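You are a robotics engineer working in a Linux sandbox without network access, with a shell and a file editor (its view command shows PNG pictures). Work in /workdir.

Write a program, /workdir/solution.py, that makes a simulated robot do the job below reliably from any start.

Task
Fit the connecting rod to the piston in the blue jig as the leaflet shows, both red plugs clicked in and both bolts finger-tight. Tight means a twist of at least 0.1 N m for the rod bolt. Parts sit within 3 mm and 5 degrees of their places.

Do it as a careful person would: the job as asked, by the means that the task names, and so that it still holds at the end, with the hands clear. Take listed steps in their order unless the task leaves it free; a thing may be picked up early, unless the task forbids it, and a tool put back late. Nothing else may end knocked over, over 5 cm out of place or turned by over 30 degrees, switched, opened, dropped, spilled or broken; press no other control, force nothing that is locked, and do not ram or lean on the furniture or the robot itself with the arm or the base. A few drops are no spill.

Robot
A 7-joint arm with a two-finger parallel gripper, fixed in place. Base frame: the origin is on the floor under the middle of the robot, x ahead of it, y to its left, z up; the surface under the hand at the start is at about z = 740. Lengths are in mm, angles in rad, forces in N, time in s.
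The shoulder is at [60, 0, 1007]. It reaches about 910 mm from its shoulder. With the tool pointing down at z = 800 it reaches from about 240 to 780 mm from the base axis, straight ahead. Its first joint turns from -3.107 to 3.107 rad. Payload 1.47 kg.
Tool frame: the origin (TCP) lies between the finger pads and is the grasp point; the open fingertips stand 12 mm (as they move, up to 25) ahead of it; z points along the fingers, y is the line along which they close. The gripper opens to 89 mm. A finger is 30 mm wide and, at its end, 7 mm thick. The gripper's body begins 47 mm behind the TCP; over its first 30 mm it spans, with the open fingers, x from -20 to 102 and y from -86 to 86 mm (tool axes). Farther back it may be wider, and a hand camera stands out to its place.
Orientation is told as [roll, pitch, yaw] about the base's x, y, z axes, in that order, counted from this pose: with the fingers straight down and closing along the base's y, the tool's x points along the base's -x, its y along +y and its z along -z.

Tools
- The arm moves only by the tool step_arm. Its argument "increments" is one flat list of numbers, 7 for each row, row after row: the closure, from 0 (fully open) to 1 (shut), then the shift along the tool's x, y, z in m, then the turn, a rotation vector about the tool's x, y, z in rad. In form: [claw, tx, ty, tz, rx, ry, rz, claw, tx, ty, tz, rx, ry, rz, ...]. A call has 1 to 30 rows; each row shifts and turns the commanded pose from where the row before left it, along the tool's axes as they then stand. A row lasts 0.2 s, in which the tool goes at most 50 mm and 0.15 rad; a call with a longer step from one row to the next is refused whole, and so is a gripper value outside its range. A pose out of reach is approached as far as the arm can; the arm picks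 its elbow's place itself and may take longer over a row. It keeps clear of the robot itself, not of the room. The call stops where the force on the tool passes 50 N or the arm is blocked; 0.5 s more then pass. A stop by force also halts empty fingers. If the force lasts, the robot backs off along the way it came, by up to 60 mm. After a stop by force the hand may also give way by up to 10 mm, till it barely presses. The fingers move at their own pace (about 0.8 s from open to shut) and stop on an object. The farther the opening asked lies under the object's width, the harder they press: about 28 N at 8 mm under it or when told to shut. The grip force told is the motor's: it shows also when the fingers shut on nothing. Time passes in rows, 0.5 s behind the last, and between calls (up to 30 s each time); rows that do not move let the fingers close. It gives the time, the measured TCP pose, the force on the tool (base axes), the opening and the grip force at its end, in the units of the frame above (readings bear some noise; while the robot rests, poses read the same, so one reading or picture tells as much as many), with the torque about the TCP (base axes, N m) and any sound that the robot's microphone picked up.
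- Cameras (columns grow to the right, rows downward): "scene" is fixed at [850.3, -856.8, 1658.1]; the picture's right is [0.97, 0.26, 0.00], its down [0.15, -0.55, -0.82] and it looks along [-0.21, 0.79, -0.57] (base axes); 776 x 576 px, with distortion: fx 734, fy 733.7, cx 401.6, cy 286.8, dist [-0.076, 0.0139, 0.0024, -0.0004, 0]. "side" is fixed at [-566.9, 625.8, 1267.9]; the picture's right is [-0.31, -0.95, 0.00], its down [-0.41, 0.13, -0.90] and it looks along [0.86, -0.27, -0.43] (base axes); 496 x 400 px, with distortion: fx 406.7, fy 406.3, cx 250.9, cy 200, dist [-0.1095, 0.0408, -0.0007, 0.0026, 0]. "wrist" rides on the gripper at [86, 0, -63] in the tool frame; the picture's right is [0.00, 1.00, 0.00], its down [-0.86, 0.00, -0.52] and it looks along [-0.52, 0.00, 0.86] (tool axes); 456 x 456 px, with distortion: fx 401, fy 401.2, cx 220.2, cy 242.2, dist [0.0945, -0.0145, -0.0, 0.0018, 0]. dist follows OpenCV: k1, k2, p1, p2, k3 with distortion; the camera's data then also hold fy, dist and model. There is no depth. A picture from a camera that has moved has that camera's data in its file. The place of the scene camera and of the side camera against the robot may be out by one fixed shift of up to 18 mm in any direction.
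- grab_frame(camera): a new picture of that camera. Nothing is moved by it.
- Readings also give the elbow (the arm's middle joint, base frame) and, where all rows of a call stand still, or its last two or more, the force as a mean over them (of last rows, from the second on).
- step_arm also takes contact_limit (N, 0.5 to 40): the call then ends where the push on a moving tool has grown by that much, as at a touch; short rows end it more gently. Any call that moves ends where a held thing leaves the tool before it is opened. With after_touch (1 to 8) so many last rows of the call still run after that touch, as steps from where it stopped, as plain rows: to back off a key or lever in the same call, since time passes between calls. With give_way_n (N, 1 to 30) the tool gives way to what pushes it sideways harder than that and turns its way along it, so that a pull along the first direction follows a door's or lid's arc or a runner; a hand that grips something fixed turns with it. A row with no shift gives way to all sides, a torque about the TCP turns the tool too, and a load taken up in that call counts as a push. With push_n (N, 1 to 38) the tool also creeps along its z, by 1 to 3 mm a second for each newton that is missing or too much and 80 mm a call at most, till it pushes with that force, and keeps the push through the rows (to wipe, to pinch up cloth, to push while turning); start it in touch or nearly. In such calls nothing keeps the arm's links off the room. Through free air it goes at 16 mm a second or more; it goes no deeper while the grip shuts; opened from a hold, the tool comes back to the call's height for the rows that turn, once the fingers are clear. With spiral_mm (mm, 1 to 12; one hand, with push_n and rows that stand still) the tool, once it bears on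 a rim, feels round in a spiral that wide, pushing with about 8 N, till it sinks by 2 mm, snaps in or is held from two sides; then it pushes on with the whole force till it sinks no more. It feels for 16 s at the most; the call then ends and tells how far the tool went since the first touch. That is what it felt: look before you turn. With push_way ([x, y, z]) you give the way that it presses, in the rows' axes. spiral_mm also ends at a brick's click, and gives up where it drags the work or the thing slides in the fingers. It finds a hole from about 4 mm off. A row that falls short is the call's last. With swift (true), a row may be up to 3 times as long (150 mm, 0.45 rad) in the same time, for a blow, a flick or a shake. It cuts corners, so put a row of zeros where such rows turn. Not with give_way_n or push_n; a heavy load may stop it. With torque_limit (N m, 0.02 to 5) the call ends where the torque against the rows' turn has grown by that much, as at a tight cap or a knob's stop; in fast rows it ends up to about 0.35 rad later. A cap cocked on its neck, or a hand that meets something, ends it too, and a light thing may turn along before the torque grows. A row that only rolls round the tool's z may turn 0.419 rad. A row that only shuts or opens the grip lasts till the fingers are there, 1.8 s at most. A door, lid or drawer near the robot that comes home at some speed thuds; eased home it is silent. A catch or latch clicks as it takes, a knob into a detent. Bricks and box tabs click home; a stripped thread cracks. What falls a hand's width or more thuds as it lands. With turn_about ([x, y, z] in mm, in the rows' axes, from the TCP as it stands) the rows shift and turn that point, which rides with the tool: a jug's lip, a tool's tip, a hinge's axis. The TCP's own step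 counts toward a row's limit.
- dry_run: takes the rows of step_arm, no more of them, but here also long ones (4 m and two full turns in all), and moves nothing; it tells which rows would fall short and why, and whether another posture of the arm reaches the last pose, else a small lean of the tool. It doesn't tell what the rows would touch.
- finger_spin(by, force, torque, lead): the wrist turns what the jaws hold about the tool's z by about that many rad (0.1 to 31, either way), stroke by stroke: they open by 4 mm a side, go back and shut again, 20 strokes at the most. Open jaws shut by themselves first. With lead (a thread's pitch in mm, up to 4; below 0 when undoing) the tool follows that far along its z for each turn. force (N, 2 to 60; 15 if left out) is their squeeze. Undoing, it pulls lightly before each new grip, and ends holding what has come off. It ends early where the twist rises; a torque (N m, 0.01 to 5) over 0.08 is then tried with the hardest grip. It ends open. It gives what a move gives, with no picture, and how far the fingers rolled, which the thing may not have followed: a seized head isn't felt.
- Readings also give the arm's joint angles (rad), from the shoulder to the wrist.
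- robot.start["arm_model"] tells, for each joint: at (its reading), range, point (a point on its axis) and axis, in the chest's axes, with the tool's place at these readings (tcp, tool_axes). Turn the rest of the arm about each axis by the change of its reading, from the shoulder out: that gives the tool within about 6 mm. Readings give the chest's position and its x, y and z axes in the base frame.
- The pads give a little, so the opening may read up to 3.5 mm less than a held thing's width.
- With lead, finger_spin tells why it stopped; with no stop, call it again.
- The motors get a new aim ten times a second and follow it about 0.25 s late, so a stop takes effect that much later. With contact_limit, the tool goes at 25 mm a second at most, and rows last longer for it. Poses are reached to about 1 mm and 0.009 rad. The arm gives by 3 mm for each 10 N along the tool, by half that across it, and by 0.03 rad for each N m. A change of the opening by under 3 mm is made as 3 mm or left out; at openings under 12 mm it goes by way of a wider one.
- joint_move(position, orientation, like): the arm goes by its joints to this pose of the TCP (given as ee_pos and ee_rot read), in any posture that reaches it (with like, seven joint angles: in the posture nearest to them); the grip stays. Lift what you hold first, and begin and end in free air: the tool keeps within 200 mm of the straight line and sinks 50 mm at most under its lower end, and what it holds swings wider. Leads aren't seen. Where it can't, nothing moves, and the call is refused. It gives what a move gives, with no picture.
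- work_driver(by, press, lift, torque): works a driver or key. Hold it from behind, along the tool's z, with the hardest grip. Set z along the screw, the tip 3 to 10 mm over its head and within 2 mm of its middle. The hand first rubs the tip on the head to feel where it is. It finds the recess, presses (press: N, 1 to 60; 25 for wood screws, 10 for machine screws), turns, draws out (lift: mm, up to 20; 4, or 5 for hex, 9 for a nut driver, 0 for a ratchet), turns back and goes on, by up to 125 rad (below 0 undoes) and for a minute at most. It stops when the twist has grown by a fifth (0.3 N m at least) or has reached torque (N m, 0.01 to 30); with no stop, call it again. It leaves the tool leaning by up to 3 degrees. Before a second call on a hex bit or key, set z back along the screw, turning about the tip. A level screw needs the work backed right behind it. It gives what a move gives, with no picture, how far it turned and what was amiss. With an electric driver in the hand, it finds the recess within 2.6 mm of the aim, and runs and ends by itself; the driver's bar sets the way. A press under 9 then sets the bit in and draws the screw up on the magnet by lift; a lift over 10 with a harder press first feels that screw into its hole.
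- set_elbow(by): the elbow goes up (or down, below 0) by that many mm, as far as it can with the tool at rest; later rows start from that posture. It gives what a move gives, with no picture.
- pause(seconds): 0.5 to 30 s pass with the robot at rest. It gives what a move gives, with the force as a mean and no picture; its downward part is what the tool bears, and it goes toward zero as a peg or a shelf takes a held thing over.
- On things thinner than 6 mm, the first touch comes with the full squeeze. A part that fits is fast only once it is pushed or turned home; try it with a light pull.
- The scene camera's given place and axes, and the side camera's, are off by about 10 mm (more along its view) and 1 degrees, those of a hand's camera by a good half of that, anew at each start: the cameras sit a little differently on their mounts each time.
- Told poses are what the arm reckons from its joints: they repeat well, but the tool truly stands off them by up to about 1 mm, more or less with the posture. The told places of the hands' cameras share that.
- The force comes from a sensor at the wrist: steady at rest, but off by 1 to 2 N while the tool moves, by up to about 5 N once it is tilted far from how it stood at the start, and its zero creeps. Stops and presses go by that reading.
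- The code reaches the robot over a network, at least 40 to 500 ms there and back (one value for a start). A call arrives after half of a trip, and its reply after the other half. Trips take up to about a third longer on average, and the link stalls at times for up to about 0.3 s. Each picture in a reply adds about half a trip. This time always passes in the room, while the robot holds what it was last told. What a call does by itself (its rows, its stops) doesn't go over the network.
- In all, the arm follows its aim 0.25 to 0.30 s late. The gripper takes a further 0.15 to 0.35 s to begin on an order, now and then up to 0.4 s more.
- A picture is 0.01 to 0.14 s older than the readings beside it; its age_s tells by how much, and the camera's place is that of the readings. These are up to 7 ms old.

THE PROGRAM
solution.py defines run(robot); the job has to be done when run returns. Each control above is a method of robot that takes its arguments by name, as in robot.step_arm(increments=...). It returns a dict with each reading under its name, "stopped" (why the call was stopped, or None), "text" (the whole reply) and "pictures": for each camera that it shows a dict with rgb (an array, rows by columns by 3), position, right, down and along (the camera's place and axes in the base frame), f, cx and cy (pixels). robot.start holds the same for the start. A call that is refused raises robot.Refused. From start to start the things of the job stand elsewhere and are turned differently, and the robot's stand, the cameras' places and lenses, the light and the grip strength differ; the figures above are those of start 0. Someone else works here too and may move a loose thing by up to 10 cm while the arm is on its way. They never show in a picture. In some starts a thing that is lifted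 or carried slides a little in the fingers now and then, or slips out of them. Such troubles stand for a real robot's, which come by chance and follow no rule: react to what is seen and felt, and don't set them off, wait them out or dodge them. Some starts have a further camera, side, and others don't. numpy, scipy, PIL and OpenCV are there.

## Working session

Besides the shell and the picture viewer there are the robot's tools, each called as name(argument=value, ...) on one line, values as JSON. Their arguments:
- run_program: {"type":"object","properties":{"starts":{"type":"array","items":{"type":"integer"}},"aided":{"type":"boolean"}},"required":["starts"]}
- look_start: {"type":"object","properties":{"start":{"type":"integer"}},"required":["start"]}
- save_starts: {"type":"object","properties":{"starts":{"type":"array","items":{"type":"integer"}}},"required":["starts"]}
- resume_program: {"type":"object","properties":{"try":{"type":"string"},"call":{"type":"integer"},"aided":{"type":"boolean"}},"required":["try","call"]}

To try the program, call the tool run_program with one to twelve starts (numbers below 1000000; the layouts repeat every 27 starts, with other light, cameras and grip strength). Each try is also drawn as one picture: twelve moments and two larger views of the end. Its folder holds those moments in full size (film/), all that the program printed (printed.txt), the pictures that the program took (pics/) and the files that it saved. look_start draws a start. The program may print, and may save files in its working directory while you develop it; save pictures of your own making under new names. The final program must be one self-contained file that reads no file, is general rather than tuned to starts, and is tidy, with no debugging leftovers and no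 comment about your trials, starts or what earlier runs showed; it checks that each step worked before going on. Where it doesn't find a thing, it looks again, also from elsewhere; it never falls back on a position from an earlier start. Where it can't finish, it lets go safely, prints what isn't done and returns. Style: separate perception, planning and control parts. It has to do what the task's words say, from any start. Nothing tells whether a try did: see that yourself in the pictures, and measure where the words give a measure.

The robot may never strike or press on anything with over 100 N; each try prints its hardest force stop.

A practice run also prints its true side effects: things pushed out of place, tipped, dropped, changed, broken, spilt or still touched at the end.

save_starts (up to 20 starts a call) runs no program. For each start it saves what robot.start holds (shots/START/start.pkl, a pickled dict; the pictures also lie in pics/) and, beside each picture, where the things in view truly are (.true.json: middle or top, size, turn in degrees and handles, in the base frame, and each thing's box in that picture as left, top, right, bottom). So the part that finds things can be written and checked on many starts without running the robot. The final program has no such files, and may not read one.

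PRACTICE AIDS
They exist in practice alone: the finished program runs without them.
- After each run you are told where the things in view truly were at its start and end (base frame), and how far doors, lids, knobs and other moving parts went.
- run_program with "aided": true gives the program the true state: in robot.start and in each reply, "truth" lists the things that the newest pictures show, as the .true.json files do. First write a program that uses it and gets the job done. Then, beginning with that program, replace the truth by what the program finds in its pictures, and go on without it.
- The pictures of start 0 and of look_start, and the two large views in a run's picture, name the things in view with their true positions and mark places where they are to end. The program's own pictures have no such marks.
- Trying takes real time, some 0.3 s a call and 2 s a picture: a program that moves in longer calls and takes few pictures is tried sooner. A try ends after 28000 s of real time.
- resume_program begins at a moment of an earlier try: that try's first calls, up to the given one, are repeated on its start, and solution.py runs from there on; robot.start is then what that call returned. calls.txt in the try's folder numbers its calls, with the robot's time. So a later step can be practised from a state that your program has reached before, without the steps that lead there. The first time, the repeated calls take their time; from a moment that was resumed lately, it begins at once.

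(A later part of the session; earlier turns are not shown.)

View /workdir/v/a.png

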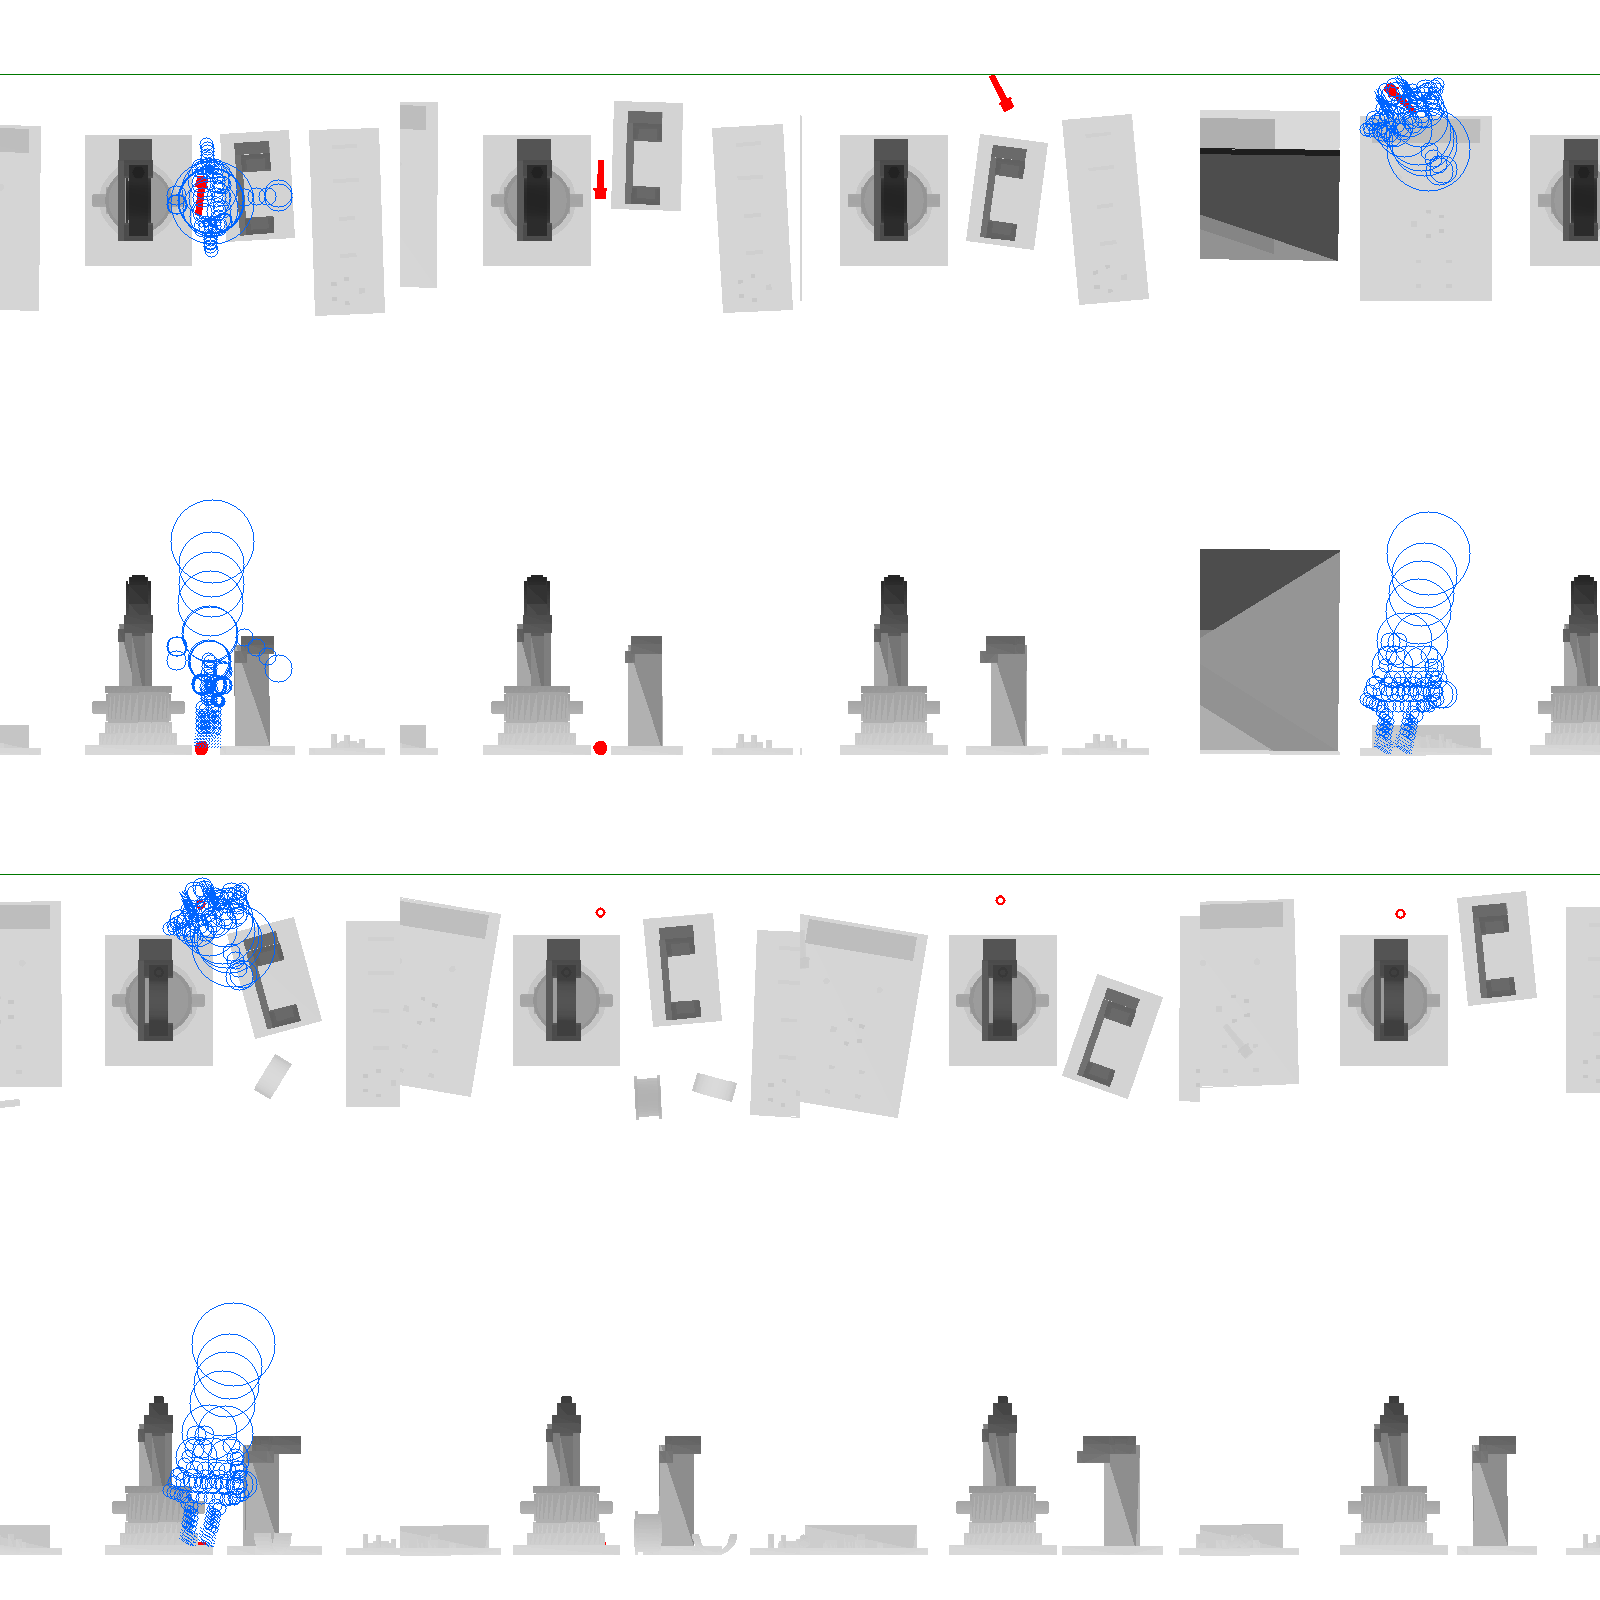

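```bash
cd /workdir; ls; wc -l src/*.py; cat mk.sh
```

```text
D4.npy
dev.py
devlib.py
e1.py
e10.py
e11.py
e12.py
e13.py
e14.py
e15.py
e16.py
e17.py
e2.py
e3.py
e4.py
e5.py
e6.py
e7.py
e8.py
e9.py
ed.py
f1.py
f2.py
f3.py
f4.py
f5.py
fd.py
fitdims.py
harness.py
jig1.pkl
jig4.pkl
lib.py
lib0.py
log.txt
m1.py
m10.py
m2.py
m3.py
m4.py
m5.py
m6.py
m7.py
m8.py
m9.py
meas.py
mk.sh
mont.py
old
pics
pics.py
roll.py
runs
shots
show.py
slips.py
solution.py
src
start0
sum.py
t0.py
t1.py
t10.py
t11.py
t12.py
t13.py
t14.py
t15.py
t16.py
t17.py
t18.py
t19.py
t2.py
t20.py
t21.py
t22.py
t23.py
t24.py
t25.py
t26.py
t27.py
t28.py
t29.py
t3.py
t30.py
t31.py
t32.py
t33.py
t34.py
t35.py
t36.py
t4.py
t5.py
t6.py
t7.py
t8.py
t9.py
t_kin.py
tr.py
truthlib.py
v
x1.py
x2.py
x3.py
   126 src/a_geom.py
   163 src/b_mesh.py
   244 src/c_models.py
   170 src/d1_view.py
   112 src/d2_fit.py
    50 src/d3_jig.py
   146 src/d4_fixtures.py
    88 src/d5_parts.py
    85 src/d6_scene.py
    90 src/p1_kin.py
   122 src/p2_room.py
   130 src/p3_route.py
   169 src/p4_grasp.py
   165 src/p4b_rough.py
   113 src/p4c_transfer.py
    56 src/p5_seats.py
    48 src/p6_look.py
   144 src/q1_arm.py
   101 src/q2_lookout.py
   198 src/q3_handler.py
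   185 src/q4_job.py
  2705 total
# mk.sh [RUN CALL [STEPS [experiment.py]]] : dev build, optionally resuming from a saved state
cat src/*.py dev.py > solution.py
if [ -n "$1" ]; then echo "RESUME='$(ls -d /workdir/runs/$1*/state_$2.pkl | tail -1)'; STEPS=${3:-20}" >> solution.py; fi
if [ -n "$4" ]; then cat $4 >> solution.py; fi
python -m pyflakes solution.py 2>/dev/null | head
```

```bash
cd /workdir; cat src/c_models.py src/p2_room.py
```

```text
# ======================================================================================
# The things of the job
# ======================================================================================

BENCH_HEIGHT = 740.5
SPLIT_HEIGHT = 196.1      # of the rod's split face, when the rod hangs in the jig
STAND_HEIGHT = 168.0      # of the same face in the orange stand
PIN_HEIGHT = 60.8
PISTON_FLAT = 39.5
BOLT_SPAN = 36.5
CAP_BOSS = 23.9
BOARD_TOP = 8.0
WALL = 164.0
BENCH = np.array([[-880, -172], [620, 158]])
TINTS = {"grey": (0, 0), "wood": (0.22, -0.4), "copper": (0.35, -0.5), "orange": (0.62, -0.72), "red": (1.0, 0),
         "yellow": (0.17, -1.15), "blue": (-0.5, 0.42)}


def hanger(split):
    """The two pockets that carry the rod's ears, and the bar that joins them."""
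    ledge, chamfer, top = split - 25.4, split - 18.9, split - 15.0
    pocket = [block((-18, 18), (30.2, 51.8), (split - 37.3, ledge)),
              prism([(46, ledge), (51.8, ledge), (51.8, top), (49, top), (46, chamfer)], -18, 18)]
    cheek = [(12.55, ledge), (18, ledge), (18, top), (15.5, top), (12.55, chamfer)]
    pocket += [prism(cheek, 32.2, 45.8).at(spin(Z, np.pi / 2)), prism(cheek, -45.8, -32.2).at(spin(Z, -np.pi / 2))]
    return [block((-25.9, -18), (-51.8, 51.8), (split - 49.2, split - 34.3)),
            *pocket, *(solid.at(HALF_TURN) for solid in pocket)]


def cradle(T):
    """The posts on which a plug lies, its stem along x."""
    posts = [block((-19, -13), (-3, 3), (8, 19))]
    for side in (1, -1):
        posts += [block((1.2, 5.8), (14 * side, 17.5 * side), (8, 24.6)),
                  block((17.2, 22.9), (7.6 * side, 11.3 * side), (8, 26))]
    return [post.at(T) for post in posts]


def half_bearing(boss, inner=26.7, outer=33.9):
    """The arch that is both the cap and, upside down, the rod's big end."""
    rise = math.asin(boss / outer)
    return prism([(inner, 0), (45.5, 0), (45.5, boss), *arc(outer, rise, np.pi - rise, 10),
                  (-45.5, boss), (-45.5, 0), *arc(inner, np.pi, 0, 16)[:-1]], -12, 12)


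def piston():
    flat = math.acos(PISTON_FLAT / 42.6)
    side = arc(42.6, flat - np.pi / 2, np.pi / 2 - flat, 12)
    waist = prism(side + [(-y, -z) for y, z in side], 42, 80).at(spin(Y, -np.pi / 2))
    solids = [lathe([(0, 11.5), (42.6, 11.5), (42.6, 42), (0, 42)], 32), tube(39.3, 42.6, 80, 88.2, 32)]
    holes = [hole_mark((0, 0, PISTON_FLAT), 13.8, pose((0, 0, PIN_HEIGHT)) @ spin(Y, turned))
             for turned in (np.pi / 2, -np.pi / 2)]
    bored = Solid(waist.triangles, lambda p: np.maximum(waist.distance(p), 13.8 - np.hypot(p[:, 1], p[:, 2] - PIN_HEIGHT)))
    return Mesh(solids + [bored], holes)


JIG = Mesh([block((-69.4, 69.4), (-84.6, 84.6), (0, 11.5)), block((-25, 17.2), (52.6, 79.4), (11.5, 169.3)),
            tube(43, 50.1, 11.5, 27, 32), *hanger(SPLIT_HEIGHT)],
           [hole_mark((x, y, 13.7), 4.5) for x, y in grid((-58, 58), (-73, 73))], 3)
PISTON = piston()
STAND = Mesh([block((-44.5, 44.5), (-59.5, 79.7), (0, 10)), block((-25.5, 17.7), (53.1, 67.4), (10, 141)),
              *hanger(STAND_HEIGHT)], spacing=3)
WIDE_BOARD = Mesh([block((-85, 85), (-120, 120), (0, BOARD_TOP)), block((-70, 70), (85.5, 115.5), (8, 38)),
                   *(lathe([(0, 8), (3.6, 8), (3.6, 15), (0, 15)], 12).at(pose((x, 40, 0))) for x in (-35, 35)),
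                   *(block((x - 2.9, x + 2.9), (y - 1.8, y + 1.8), (8, 19)) for x, y in grid((-10, 30), (-69, -101))),
                   *cradle(pose((0, -20, 0)))], [hole_mark((x, 100, 38), 4.5) for x in (-35, 35)], 3)
NARROW_BOARD = Mesh([block((-45, 45), (-120, 120), (0, BOARD_TOP)),
                     *(block((-half, half), (y - 1.85, y + 1.85), (8, top))
                       for half, y, top in ((16, 97.6, 15), (16, 53.6, 15), (10, 4.5, 16.4), (10, -43.8, 16.4))),
                     *cradle(pose((0, -90, 0)) @ HALF_TURN)], spacing=3)
LEAFLET = Mesh([prism([(-96, 3), (-90, 0), (45, 262), (39, 265)], -210, 210), block((-210, 210), (-90, 97), (0, 3)),
                prism([(-88, 3), (86, 3), (-8, 160)], -126, 126)], spacing=6)
BENCH_TOP = Mesh([block(BENCH[:, 0], BENCH[:, 1], (-30, 0))], spacing=12)
ROOM = Mesh([block(BENCH[:, 0], BENCH[:, 1], (-60, 0)), block((-1500, 1500), (WALL, 400), (-60, 1200)),
             block((-1500, 1500), (130, 400), (425, 1200))], spacing=500)
LOW_THINGS = Mesh([block(BENCH[:, 0], BENCH[:, 1], (0, 62))], spacing=500)
LEFT_END = Mesh([block((-950, -340), (-172, 400), (0, 280))], spacing=500)
UNSEEN = Mesh([block((-950, 680), (-220, 400), (-60, 215)), block((-950, -290), (-220, 400), (0, 290)),
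               block((-1500, 1500), (WALL - 35, 400), (0, 1200)), block((-1500, 1500), (95, 400), (415, 1200))],
              spacing=500)
PEDESTAL = Mesh([block((-160, 220), (-200, 240), (600, 740)), block((-260, 20), (60, 300), (1520, 1720)),
                 lathe([(0, 740), (40, 740), (40, 1600), (0, 1600)]).at(pose((-120, 190, 0)))], spacing=500)
TRUNK = Mesh([lathe([(0, 740), (75, 740), (115, 940), (115, 1080), (0, 1080)]).at(pose((60, 0, 0)))], spacing=500)


class Grip:
    """A family of ways to hold a part, all with the jaws closing along the same line.

    The pads should cover `need` of the contact points; `toward` is the tool's way at no tilt.
    Slides and depths tell how far beside and past the anchor the fingertips may stand, `margin` how
    far they have to keep off the part's wider pieces, and `reserve` how far it should be able to slide.
    """

    def __init__(self, width, across, toward, anchor, contacts, need, tilts, slides, depths,
                 cost=0.0, centring=0.01, margin=0.0, reserve=0.0):
        self.width, self.across, self.toward, self.anchor = width, across, toward, np.array(anchor, float)
        self.contacts, self.need, self.cost, self.centring, self.margin = contacts, need, cost, centring, margin
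        self.tilts, self.slides, self.depths, self.reserve = rad(np.array(tilts, float)), slides, depths, reserve


class Kind:
    """A kind of loose part: its shape, the turns that leave it alike, its rests and its grips.

    A lathed part may be turned about its z at will; `rolls` are those of such turns that look different.
    `drops` are the heights over the bench at which it may be let go without tumbling, and
    `leans` are the ways, besides its rests, in which it may be found after a fall.
    """

    def __init__(self, name, mesh, colour, rests, grips, lathed=False, reversible=False, rolls=(0,), drops=(0,),
                 leans=()):
        self.name, self.mesh, self.colour, self.grips, self.lathed = name, mesh, colour, grips, lathed
        self.rolls, self.drops, self.leans = [spin(Z, rad(roll)) for roll in rolls], drops, leans
        self.rests = [shifted(T, -Z * apply(T, mesh.corners)[:, 2].min()) for T in rests]
        turns = [spin(Z, a) for a in np.arange(24) * np.pi / 12] if lathed else [np.eye(4), HALF_TURN]
        self.alike = np.array(turns + [T @ UPSIDE_DOWN for T in turns if reversible])
        self.skin = thinned(mesh.points, 5)

    def misfit(self, T, goal):
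        """How far, in mm and rad, the part at T is from the goal."""
        D = inv(goal) @ T
        angles = [angle_between(D[:3, 2], S[:3, 2]) if self.lathed else gap(D, S)[1] for S in self.alike]
        return np.linalg.norm(apply(D, self.mesh.middle) - self.mesh.middle), min(angles)

    def lies(self):
        """The different ways to lie on a level top, or to lean on something, with the middle over the origin."""
        found, yaws = [], [spin(Z, rad(yaw)) for yaw in span(0, 359, 15 if self.mesh.radius < 32 else 10)]
        for T in (yaw @ rest for rest in self.rests for yaw in yaws):
            if all(self.misfit(T, other)[1] > 0.05 for other in found):
                found.append(T)
        found += [yaw @ lean for lean in self.leans for yaw in yaws]
        return [shifted(T, [*-apply(T, self.mesh.middle)[:2], -apply(T, self.mesh.corners)[:, 2].min()]) for T in found]


def on_axis(z0, z1):
    return grid([0], [0], np.arange(z0, z1 + 0.1))


def on_face(mesh, x, limit=46):
    points = grid([x], np.arange(-limit, limit + 1), np.arange(-35, 36))
    return points[mesh.distance(points, 1) < -0.2] * [0, 1, 1]


def span(start, stop, step):
    return np.arange(start, stop + step / 2, step)


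def make_rod():
    shank = [(-9.3, -120), (9.3, -120), (13.8, -42), (20, -28), (-20, -28), (-13.8, -42)]
    mesh = Mesh([half_bearing(25.4).at(UPSIDE_DOWN), prism(shank, -7.7, 7.7),
                 tube(13.9, 18.2, -12, 12, 32).at(pose((0, 0, PIN_HEIGHT - SPLIT_HEIGHT)) @ Z_TO_X)],
                [hole_mark((0, y, 0), 6.2) for y in (-BOLT_SPAN, BOLT_SPAN)])
    grips = [Grip(24, X, -Z, (0, 0, -30), on_face(mesh, 11), 160, span(-40, 40, 10), span(-12, 12, 4),
                  span(0, 9, 1.5), centring=0.15),
             Grip(27.5, Y, -X, (0, 0, -62), grid(span(-6, 6, 2), [0], span(-75, -47, 2)), 60, span(-60, 30, 15),
                  span(-16, 16, 4), span(2, 14, 3), 2.5),
             Grip(24.5, Y, -X, (0, 0, -90), grid(span(-6, 6, 2), [0], span(-103, -75, 2)), 60, span(-60, 30, 15),
                  span(-12, 12, 4), span(2, 14, 3), 4.5)]
    leans = [spin(Y, rad(90 - rise)) @ spin(Z, rad(roll))
             for roll, rise in ((0, 9), (0, -9), (25, 6), (-25, 6), (55, 11), (-55, 11), (90, 14))]
    return Kind("rod", mesh, "grey", [Z_TO_X], grips, leans=leans)


def make_pin():
    grips = [Grip(27.4, Y, -X, (0, 0, 0), on_axis(-30, 30), 16, span(-50, 50, 10), span(0, 30, 5), span(4, 28, 4))]
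    return Kind("pin", Mesh([tube(7.5, 13.72, -32, 32, 32, 1.45)]), "grey", [Z_TO_X, np.eye(4)], grips, True, True)


def make_plug():
    profile = [(0, -20), (7, -20), (7.75, -19.2), (7.75, -2.6), (16.45, -2.6), (16.45, 0), (12.85, 0), (12.85, 6),
               (12.1, 6.8), (7.2, 6.8), (7.2, 23.5), (5.5, 26), (0, 26)]
    grips = [Grip(15.5, Y, -X, (0, 0, -11), on_axis(-19, -4), 13, [*span(-90, -15, 15), *span(-7, 35, 7)],
                  span(-20, 20, 2), span(3, 15, 3))]
    rests = [spin(Y, rad(69)), spin(Y, rad(116)), np.eye(4)]
    return Kind("plug", Mesh([lathe(profile, 32)], spacing=1.5), "red", rests, grips, True)


def make_sleeve():
    mesh = Mesh([tube(4.25, 6, -8, 8, 24, 0.6)], spacing=1.5)
    grips = [Grip(12, Y, -Z, (0, 0, 4), on_axis(-7, 7), 5, span(0, 90, 15), span(-18, 18, 3), span(1.5, 10.5, 1.5))]
    return Kind("sleeve", mesh, "grey", [np.eye(4), Z_TO_X], grips, True, True)


def make_shell():
    mesh = Mesh([prism(arc(26.4, 0, np.pi, 16) + arc(24.4, np.pi, 0, 16), -11.85, 11.85)])
    bow = np.array([(0, *p) for p in arc(25.4, 0, np.pi, 80)])
    grips = [Grip(23.7, X, -Z, (0, 0, 25.4), bow, 14, span(-45, 45, 15), span(-12, 12, 6), span(3, 13, 2), reserve=10),
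             Grip(23.7, X, -Z, (0, 0, 25.4), bow, 14, span(135, 225, 15), span(-24, 24, 6), span(-5, 5, 1), reserve=8),
             Grip(52.8, Y, -Z, (0, 0, 1), grid(span(-11, 11, 2), [0], (1, 4)), 10, span(-180, 165, 15), span(-15, 15, 5),
                  (-0.5, 2, 6, 10), 1.0, reserve=10)]
    return Kind("shell", mesh, "copper", [np.eye(4), UPSIDE_DOWN, Z_TO_X], grips, drops=(0, 14, 19))


def make_core():
    profile = [(0, -16), (28, -16), (28, -13.7), (24.15, -13.7), (24.15, 13.7), (28, 13.7), (28, 16), (0, 16)]
    disc = np.array([(*p, 0) for p in grid(span(-27, 27, 3), span(-27, 27, 3)) if np.hypot(*p) < 27])
    grips = [Grip(32, Z, -X, (0, 0, 0), disc, 70, [0], [0], span(-12, 8, 4)),
             Grip(56, Y, -Z, (0, 0, 0), grid([0], [0], (-14.7, 14.7)), 2, span(0, 60, 15), span(-12, 12, 4),
                  span(0, 16, 4), 1.0)]
    return Kind("core", Mesh([lathe(profile, 32)]), "yellow", [Z_TO_X, np.eye(4)], grips, True, True)


def make_cap():
    mesh = Mesh([half_bearing(CAP_BOSS)], [hole_mark((0, y, CAP_BOSS), 4.4) for y in (-BOLT_SPAN, BOLT_SPAN)])
    grips = [Grip(24, X, -Z, (0, 0, 30), on_face(mesh, 11, 30), 70, span(-50, 50, 10), span(-12, 12, 3),
                  span(0, 9, 1.5))]
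    return Kind("cap", mesh, "grey", [np.eye(4), Z_TO_X], grips)


def make_bolt():
    shank = [(0, -37), (2.8, -37), (3.6, -36.2), (3.6, 0), (8.3, 0), (8.3, 1.5), (0, 1.5)]
    mesh = Mesh([lathe(shank, 20), lathe([(0, 1.5), (7.5, 1.5), (7.5, 12), (0, 12)], 6)], spacing=1.5)
    grips = [Grip(13.6, Y, -Z, (0, 0, 7.5), on_axis(3, 11), 6, span(0, 90, 15), span(-18, 18, 1.5), span(1.5, 7.5, 2),
                  margin=1.3),
             Grip(7.3, Y, -X, (0, 0, -17), on_axis(-36, -2), 20, span(-45, 45, 15), span(-6, 6, 3), span(3, 12, 1.5),
                  margin=1.3)]
    return Kind("bolt", mesh, "grey", [spin(Y, rad(82.6)), UPSIDE_DOWN], grips, True, rolls=(0, 20, 40), drops=(0, 5))


ROD, PIN, PLUG, SLEEVE = make_rod(), make_pin(), make_plug(), make_sleeve()
SHELL, CORE, CAP, BOLT = make_shell(), make_core(), make_cap(), make_bolt()
STOCK = {ROD: 1, PIN: 1, PLUG: 2, SLEEVE: 2, SHELL: 2, CORE: 1, CAP: 1, BOLT: 2}


class Part(Body):
    """A part at a pose, with the share of its edges that pictures have borne out, and whether it lies on a top."""

    def __init__(self, kind, T, share=0.0, lying=False):
        super().__init__(kind.mesh, T)
        self.kind, self.share, self.lying, self.length = kind, share, lying, 0.0


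def fingertip(opening):
    """How far the fingertips stand ahead of the TCP."""
    return math.sqrt(55 ** 2 - (opening / 2 - 9) ** 2) - 30


FINGER = Mesh([prism([(0, -50), (22, -50), (12.5, -43), (12.5, -18), (7.2, -17), (7.2, 0), (0, 0)], -15.4, 15.4)])


def fingers(tool, opening):
    return [Body(FINGER, tool @ side @ pose((0, opening / 2, fingertip(opening)))) for side in (np.eye(4), HALF_TURN)]


class Balls:
    """A cluster of balls that stands for a piece of the robot, or for what it carries."""

    def __init__(self, *sets):
        self.centres = np.concatenate([centres for _, centres in sets])
        self.radii = np.concatenate([np.full(len(centres), float(radius)) for radius, centres in sets])
        self.middle = (self.centres.min(0) + self.centres.max(0)) / 2
        self.bound = np.max(np.linalg.norm(self.centres - self.middle, axis=1) + self.radii)

    def clearance(self, poses, bodies, cap):
        """Least distance, up to cap, of the cluster from the bodies at each of the poses."""
        least = np.full(len(poses), float(cap))
        middles = poses[:, :3, :3] @ self.middle + poses[:, :3, 3]
        for body in bodies:
            reach = self.bound + cap
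            near = np.flatnonzero(body.mesh.distance(apply(inv(body.T), middles), reach + 1) < reach)
            for index in np.array_split(near, 1 + len(near) // 2000) if len(near) else ():
                local = inv(body.T) @ poses[index]
                points = self.centres @ local[:, :3, :3].transpose(0, 2, 1) + local[:, None, :3, 3]
                found = body.mesh.distance(points, self.radii.max() + cap) - self.radii
                least[index] = np.minimum(least[index], found.min(1))
        return least


def both_sides(points):
    return np.concatenate([points, points * [1, -1, 1]])


@functools.lru_cache(None)
def blades(opening):
    """The thin ends of the fingers, which have to go close to things."""
    half, tip = opening / 2, fingertip(opening)
    points = grid(span(-15.4, 15.4, 3.85), (half, half + 3.7, half + 7.4), tip - span(0, 16, 4))
    skin = (np.abs(points[:, 0]) > 15) | (np.abs(points[:, 1] - half - 3.7) > 1) | (points[:, 2] > tip - 1)
    return Balls((0, both_sides(points[skin])),
                 (6, both_sides(grid((-10.5, -3.5, 3.5, 10.5), [half + 6.5], tip - span(22, 43, 7)))))


@functools.lru_cache(None)
def bulk(opening):
    """The rest of the hand: knuckles, body, camera and wrist."""
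    half, tip = opening / 2, fingertip(opening)
    link = math.asin((half - 9) / 55) + rad(24.4)
    knuckle = np.array([0, 29.5 + 55.5 * math.sin(link), -93 + 55.5 * math.cos(link)])
    links = np.concatenate([np.linspace(end, knuckle, 5) for end in ([0, 35, -91], [0, half + 22, tip - 61])])
    return [Balls((10, both_sides(links)), (10, both_sides(grid((-6, 6), [half + 11], [tip - 50])))),
            Balls((13, grid((-9, 9), span(-38, 38, 19), [-59])), (28, grid([0], (-24, 0, 24), [-90])),
                  (37, grid([0], (-12, 12), [-125])), (14, grid([-43], (-6, 6), (-90, -108))),
                  (8, grid([12], span(-36, 36, 12), [-39])), (12, grid([17], span(-32, 32, 16), (-59, -78)))),
            Balls((19, grid([90], (-3, 3), [-82])), (12, np.linspace([45, 0, -121], [75, 0, -98], 3))),
            Balls((44, grid([0], [0], span(-215, -165, 25))), (55, grid([0], [0], [-245])))]


def load_of(kind, hold):
    """A part that is held with the tool at `hold` in its own frame."""
    return Balls((0, apply(inv(hold), kind.skin)))


class Space:
    """Tells how clear of a set of bodies the robot stays."""

    def __init__(self, kinematics, bodies):
        self.kinematics = kinematics
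        self.bodies = [*bodies, Body(PEDESTAL, np.eye(4))]

    def of_bulk(self, poses, opening, cap):
        least = np.full(len(poses), float(cap))
        for balls in bulk(opening):
            index = np.flatnonzero(least > 0)
            found = balls.clearance(poses[index], [*self.bodies, Body(TRUNK, np.eye(4))], cap)
            least[index] = np.minimum(least[index], found)
        return least

    def of_blades(self, poses, opening, cap):
        return blades(opening).clearance(poses, self.bodies, cap)

    def of_arm(self, q, cap):
        _, joints, _ = self.kinematics.forward(q)
        elbow, wrist, neck = joints[:, 3], joints[:, 5], joints[:, 6]
        shares = np.linspace(0, 1, 6)[:, None, None]
        centres = np.concatenate([elbow + shares * (wrist - elbow), [(wrist + neck) / 2]])
        radii = np.array([105, 95, 85, 75, 70, 70, 65])[:, None]
        found = [body.mesh.distance(apply(inv(body.T), centres), 105 + cap) - radii for body in self.bodies]
        found.append(TRUNK.distance(centres[3:], 105 + cap) - 40)
        return np.minimum(np.concatenate(found).min(0), cap)

    def margins(self, q, opening, load=None, poses=None, cap=15):
        """Least clearance of the whole robot and its load in each of the postures."""
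        poses = self.kinematics.forward(q)[0] if poses is None else poses
        found = [self.of_bulk(poses, opening, cap + 2) - 2, self.of_blades(poses, opening, cap), self.of_arm(q, cap)]
        if load is not None:
            found.append(load.clearance(poses, self.bodies, cap))
        return np.min(found, axis=0)

    def postures(self, goals):
        """The easiest free posture for each tool pose, and its cost, which is infinite without one."""
        best, costs = np.zeros((len(goals), 7)), np.full(len(goals), np.inf)
        index = np.flatnonzero(self.kinematics.in_reach(goals))
        for swing, bend in ((0, 1.4), (0, -0.7), (0.7, 1.0), (-0.7, 1.0)):
            if not len(index):
                break
            q, reached = self.kinematics.solve(goals[index], swing, bend)
            room = self.of_arm(q, 25)
            cost = np.where(reached & (room > 3), self.kinematics.strain(q) + 0.003 * (25 - room) ** 2, np.inf)
            better = cost < costs[index]
            best[index[better]], costs[index[better]] = q[better], cost[better]
            index = index[(costs[index] > 0.5) & (q[:, 3] > 0.9)]
        return best, costs

    def line(self, q, start, end, opening, load=None, least=0.5):
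        """The posture at the end of a straight move from posture q, or None if it is not free."""
        count = 2 + int(np.dot(gap(start, end), (1, 150)) / 6)
        poses = np.array([between(start, end, s) for s in np.linspace(0, 1, count)])
        path, reached = self.kinematics.refine(poses, np.tile(q, (count, 1)))
        if not reached.all() or not self.kinematics.within_limits(path[1:]).all():
            return None
        if np.abs(np.diff(path, axis=0)).max() > 0.15:
            return None
        margins = self.margins(path, opening, load, poses, cap=5)
        return path[-1] if margins.min() > min(least, margins[0] - 0.3, max(margins[-1] - 0.3, 0.5)) else None
```

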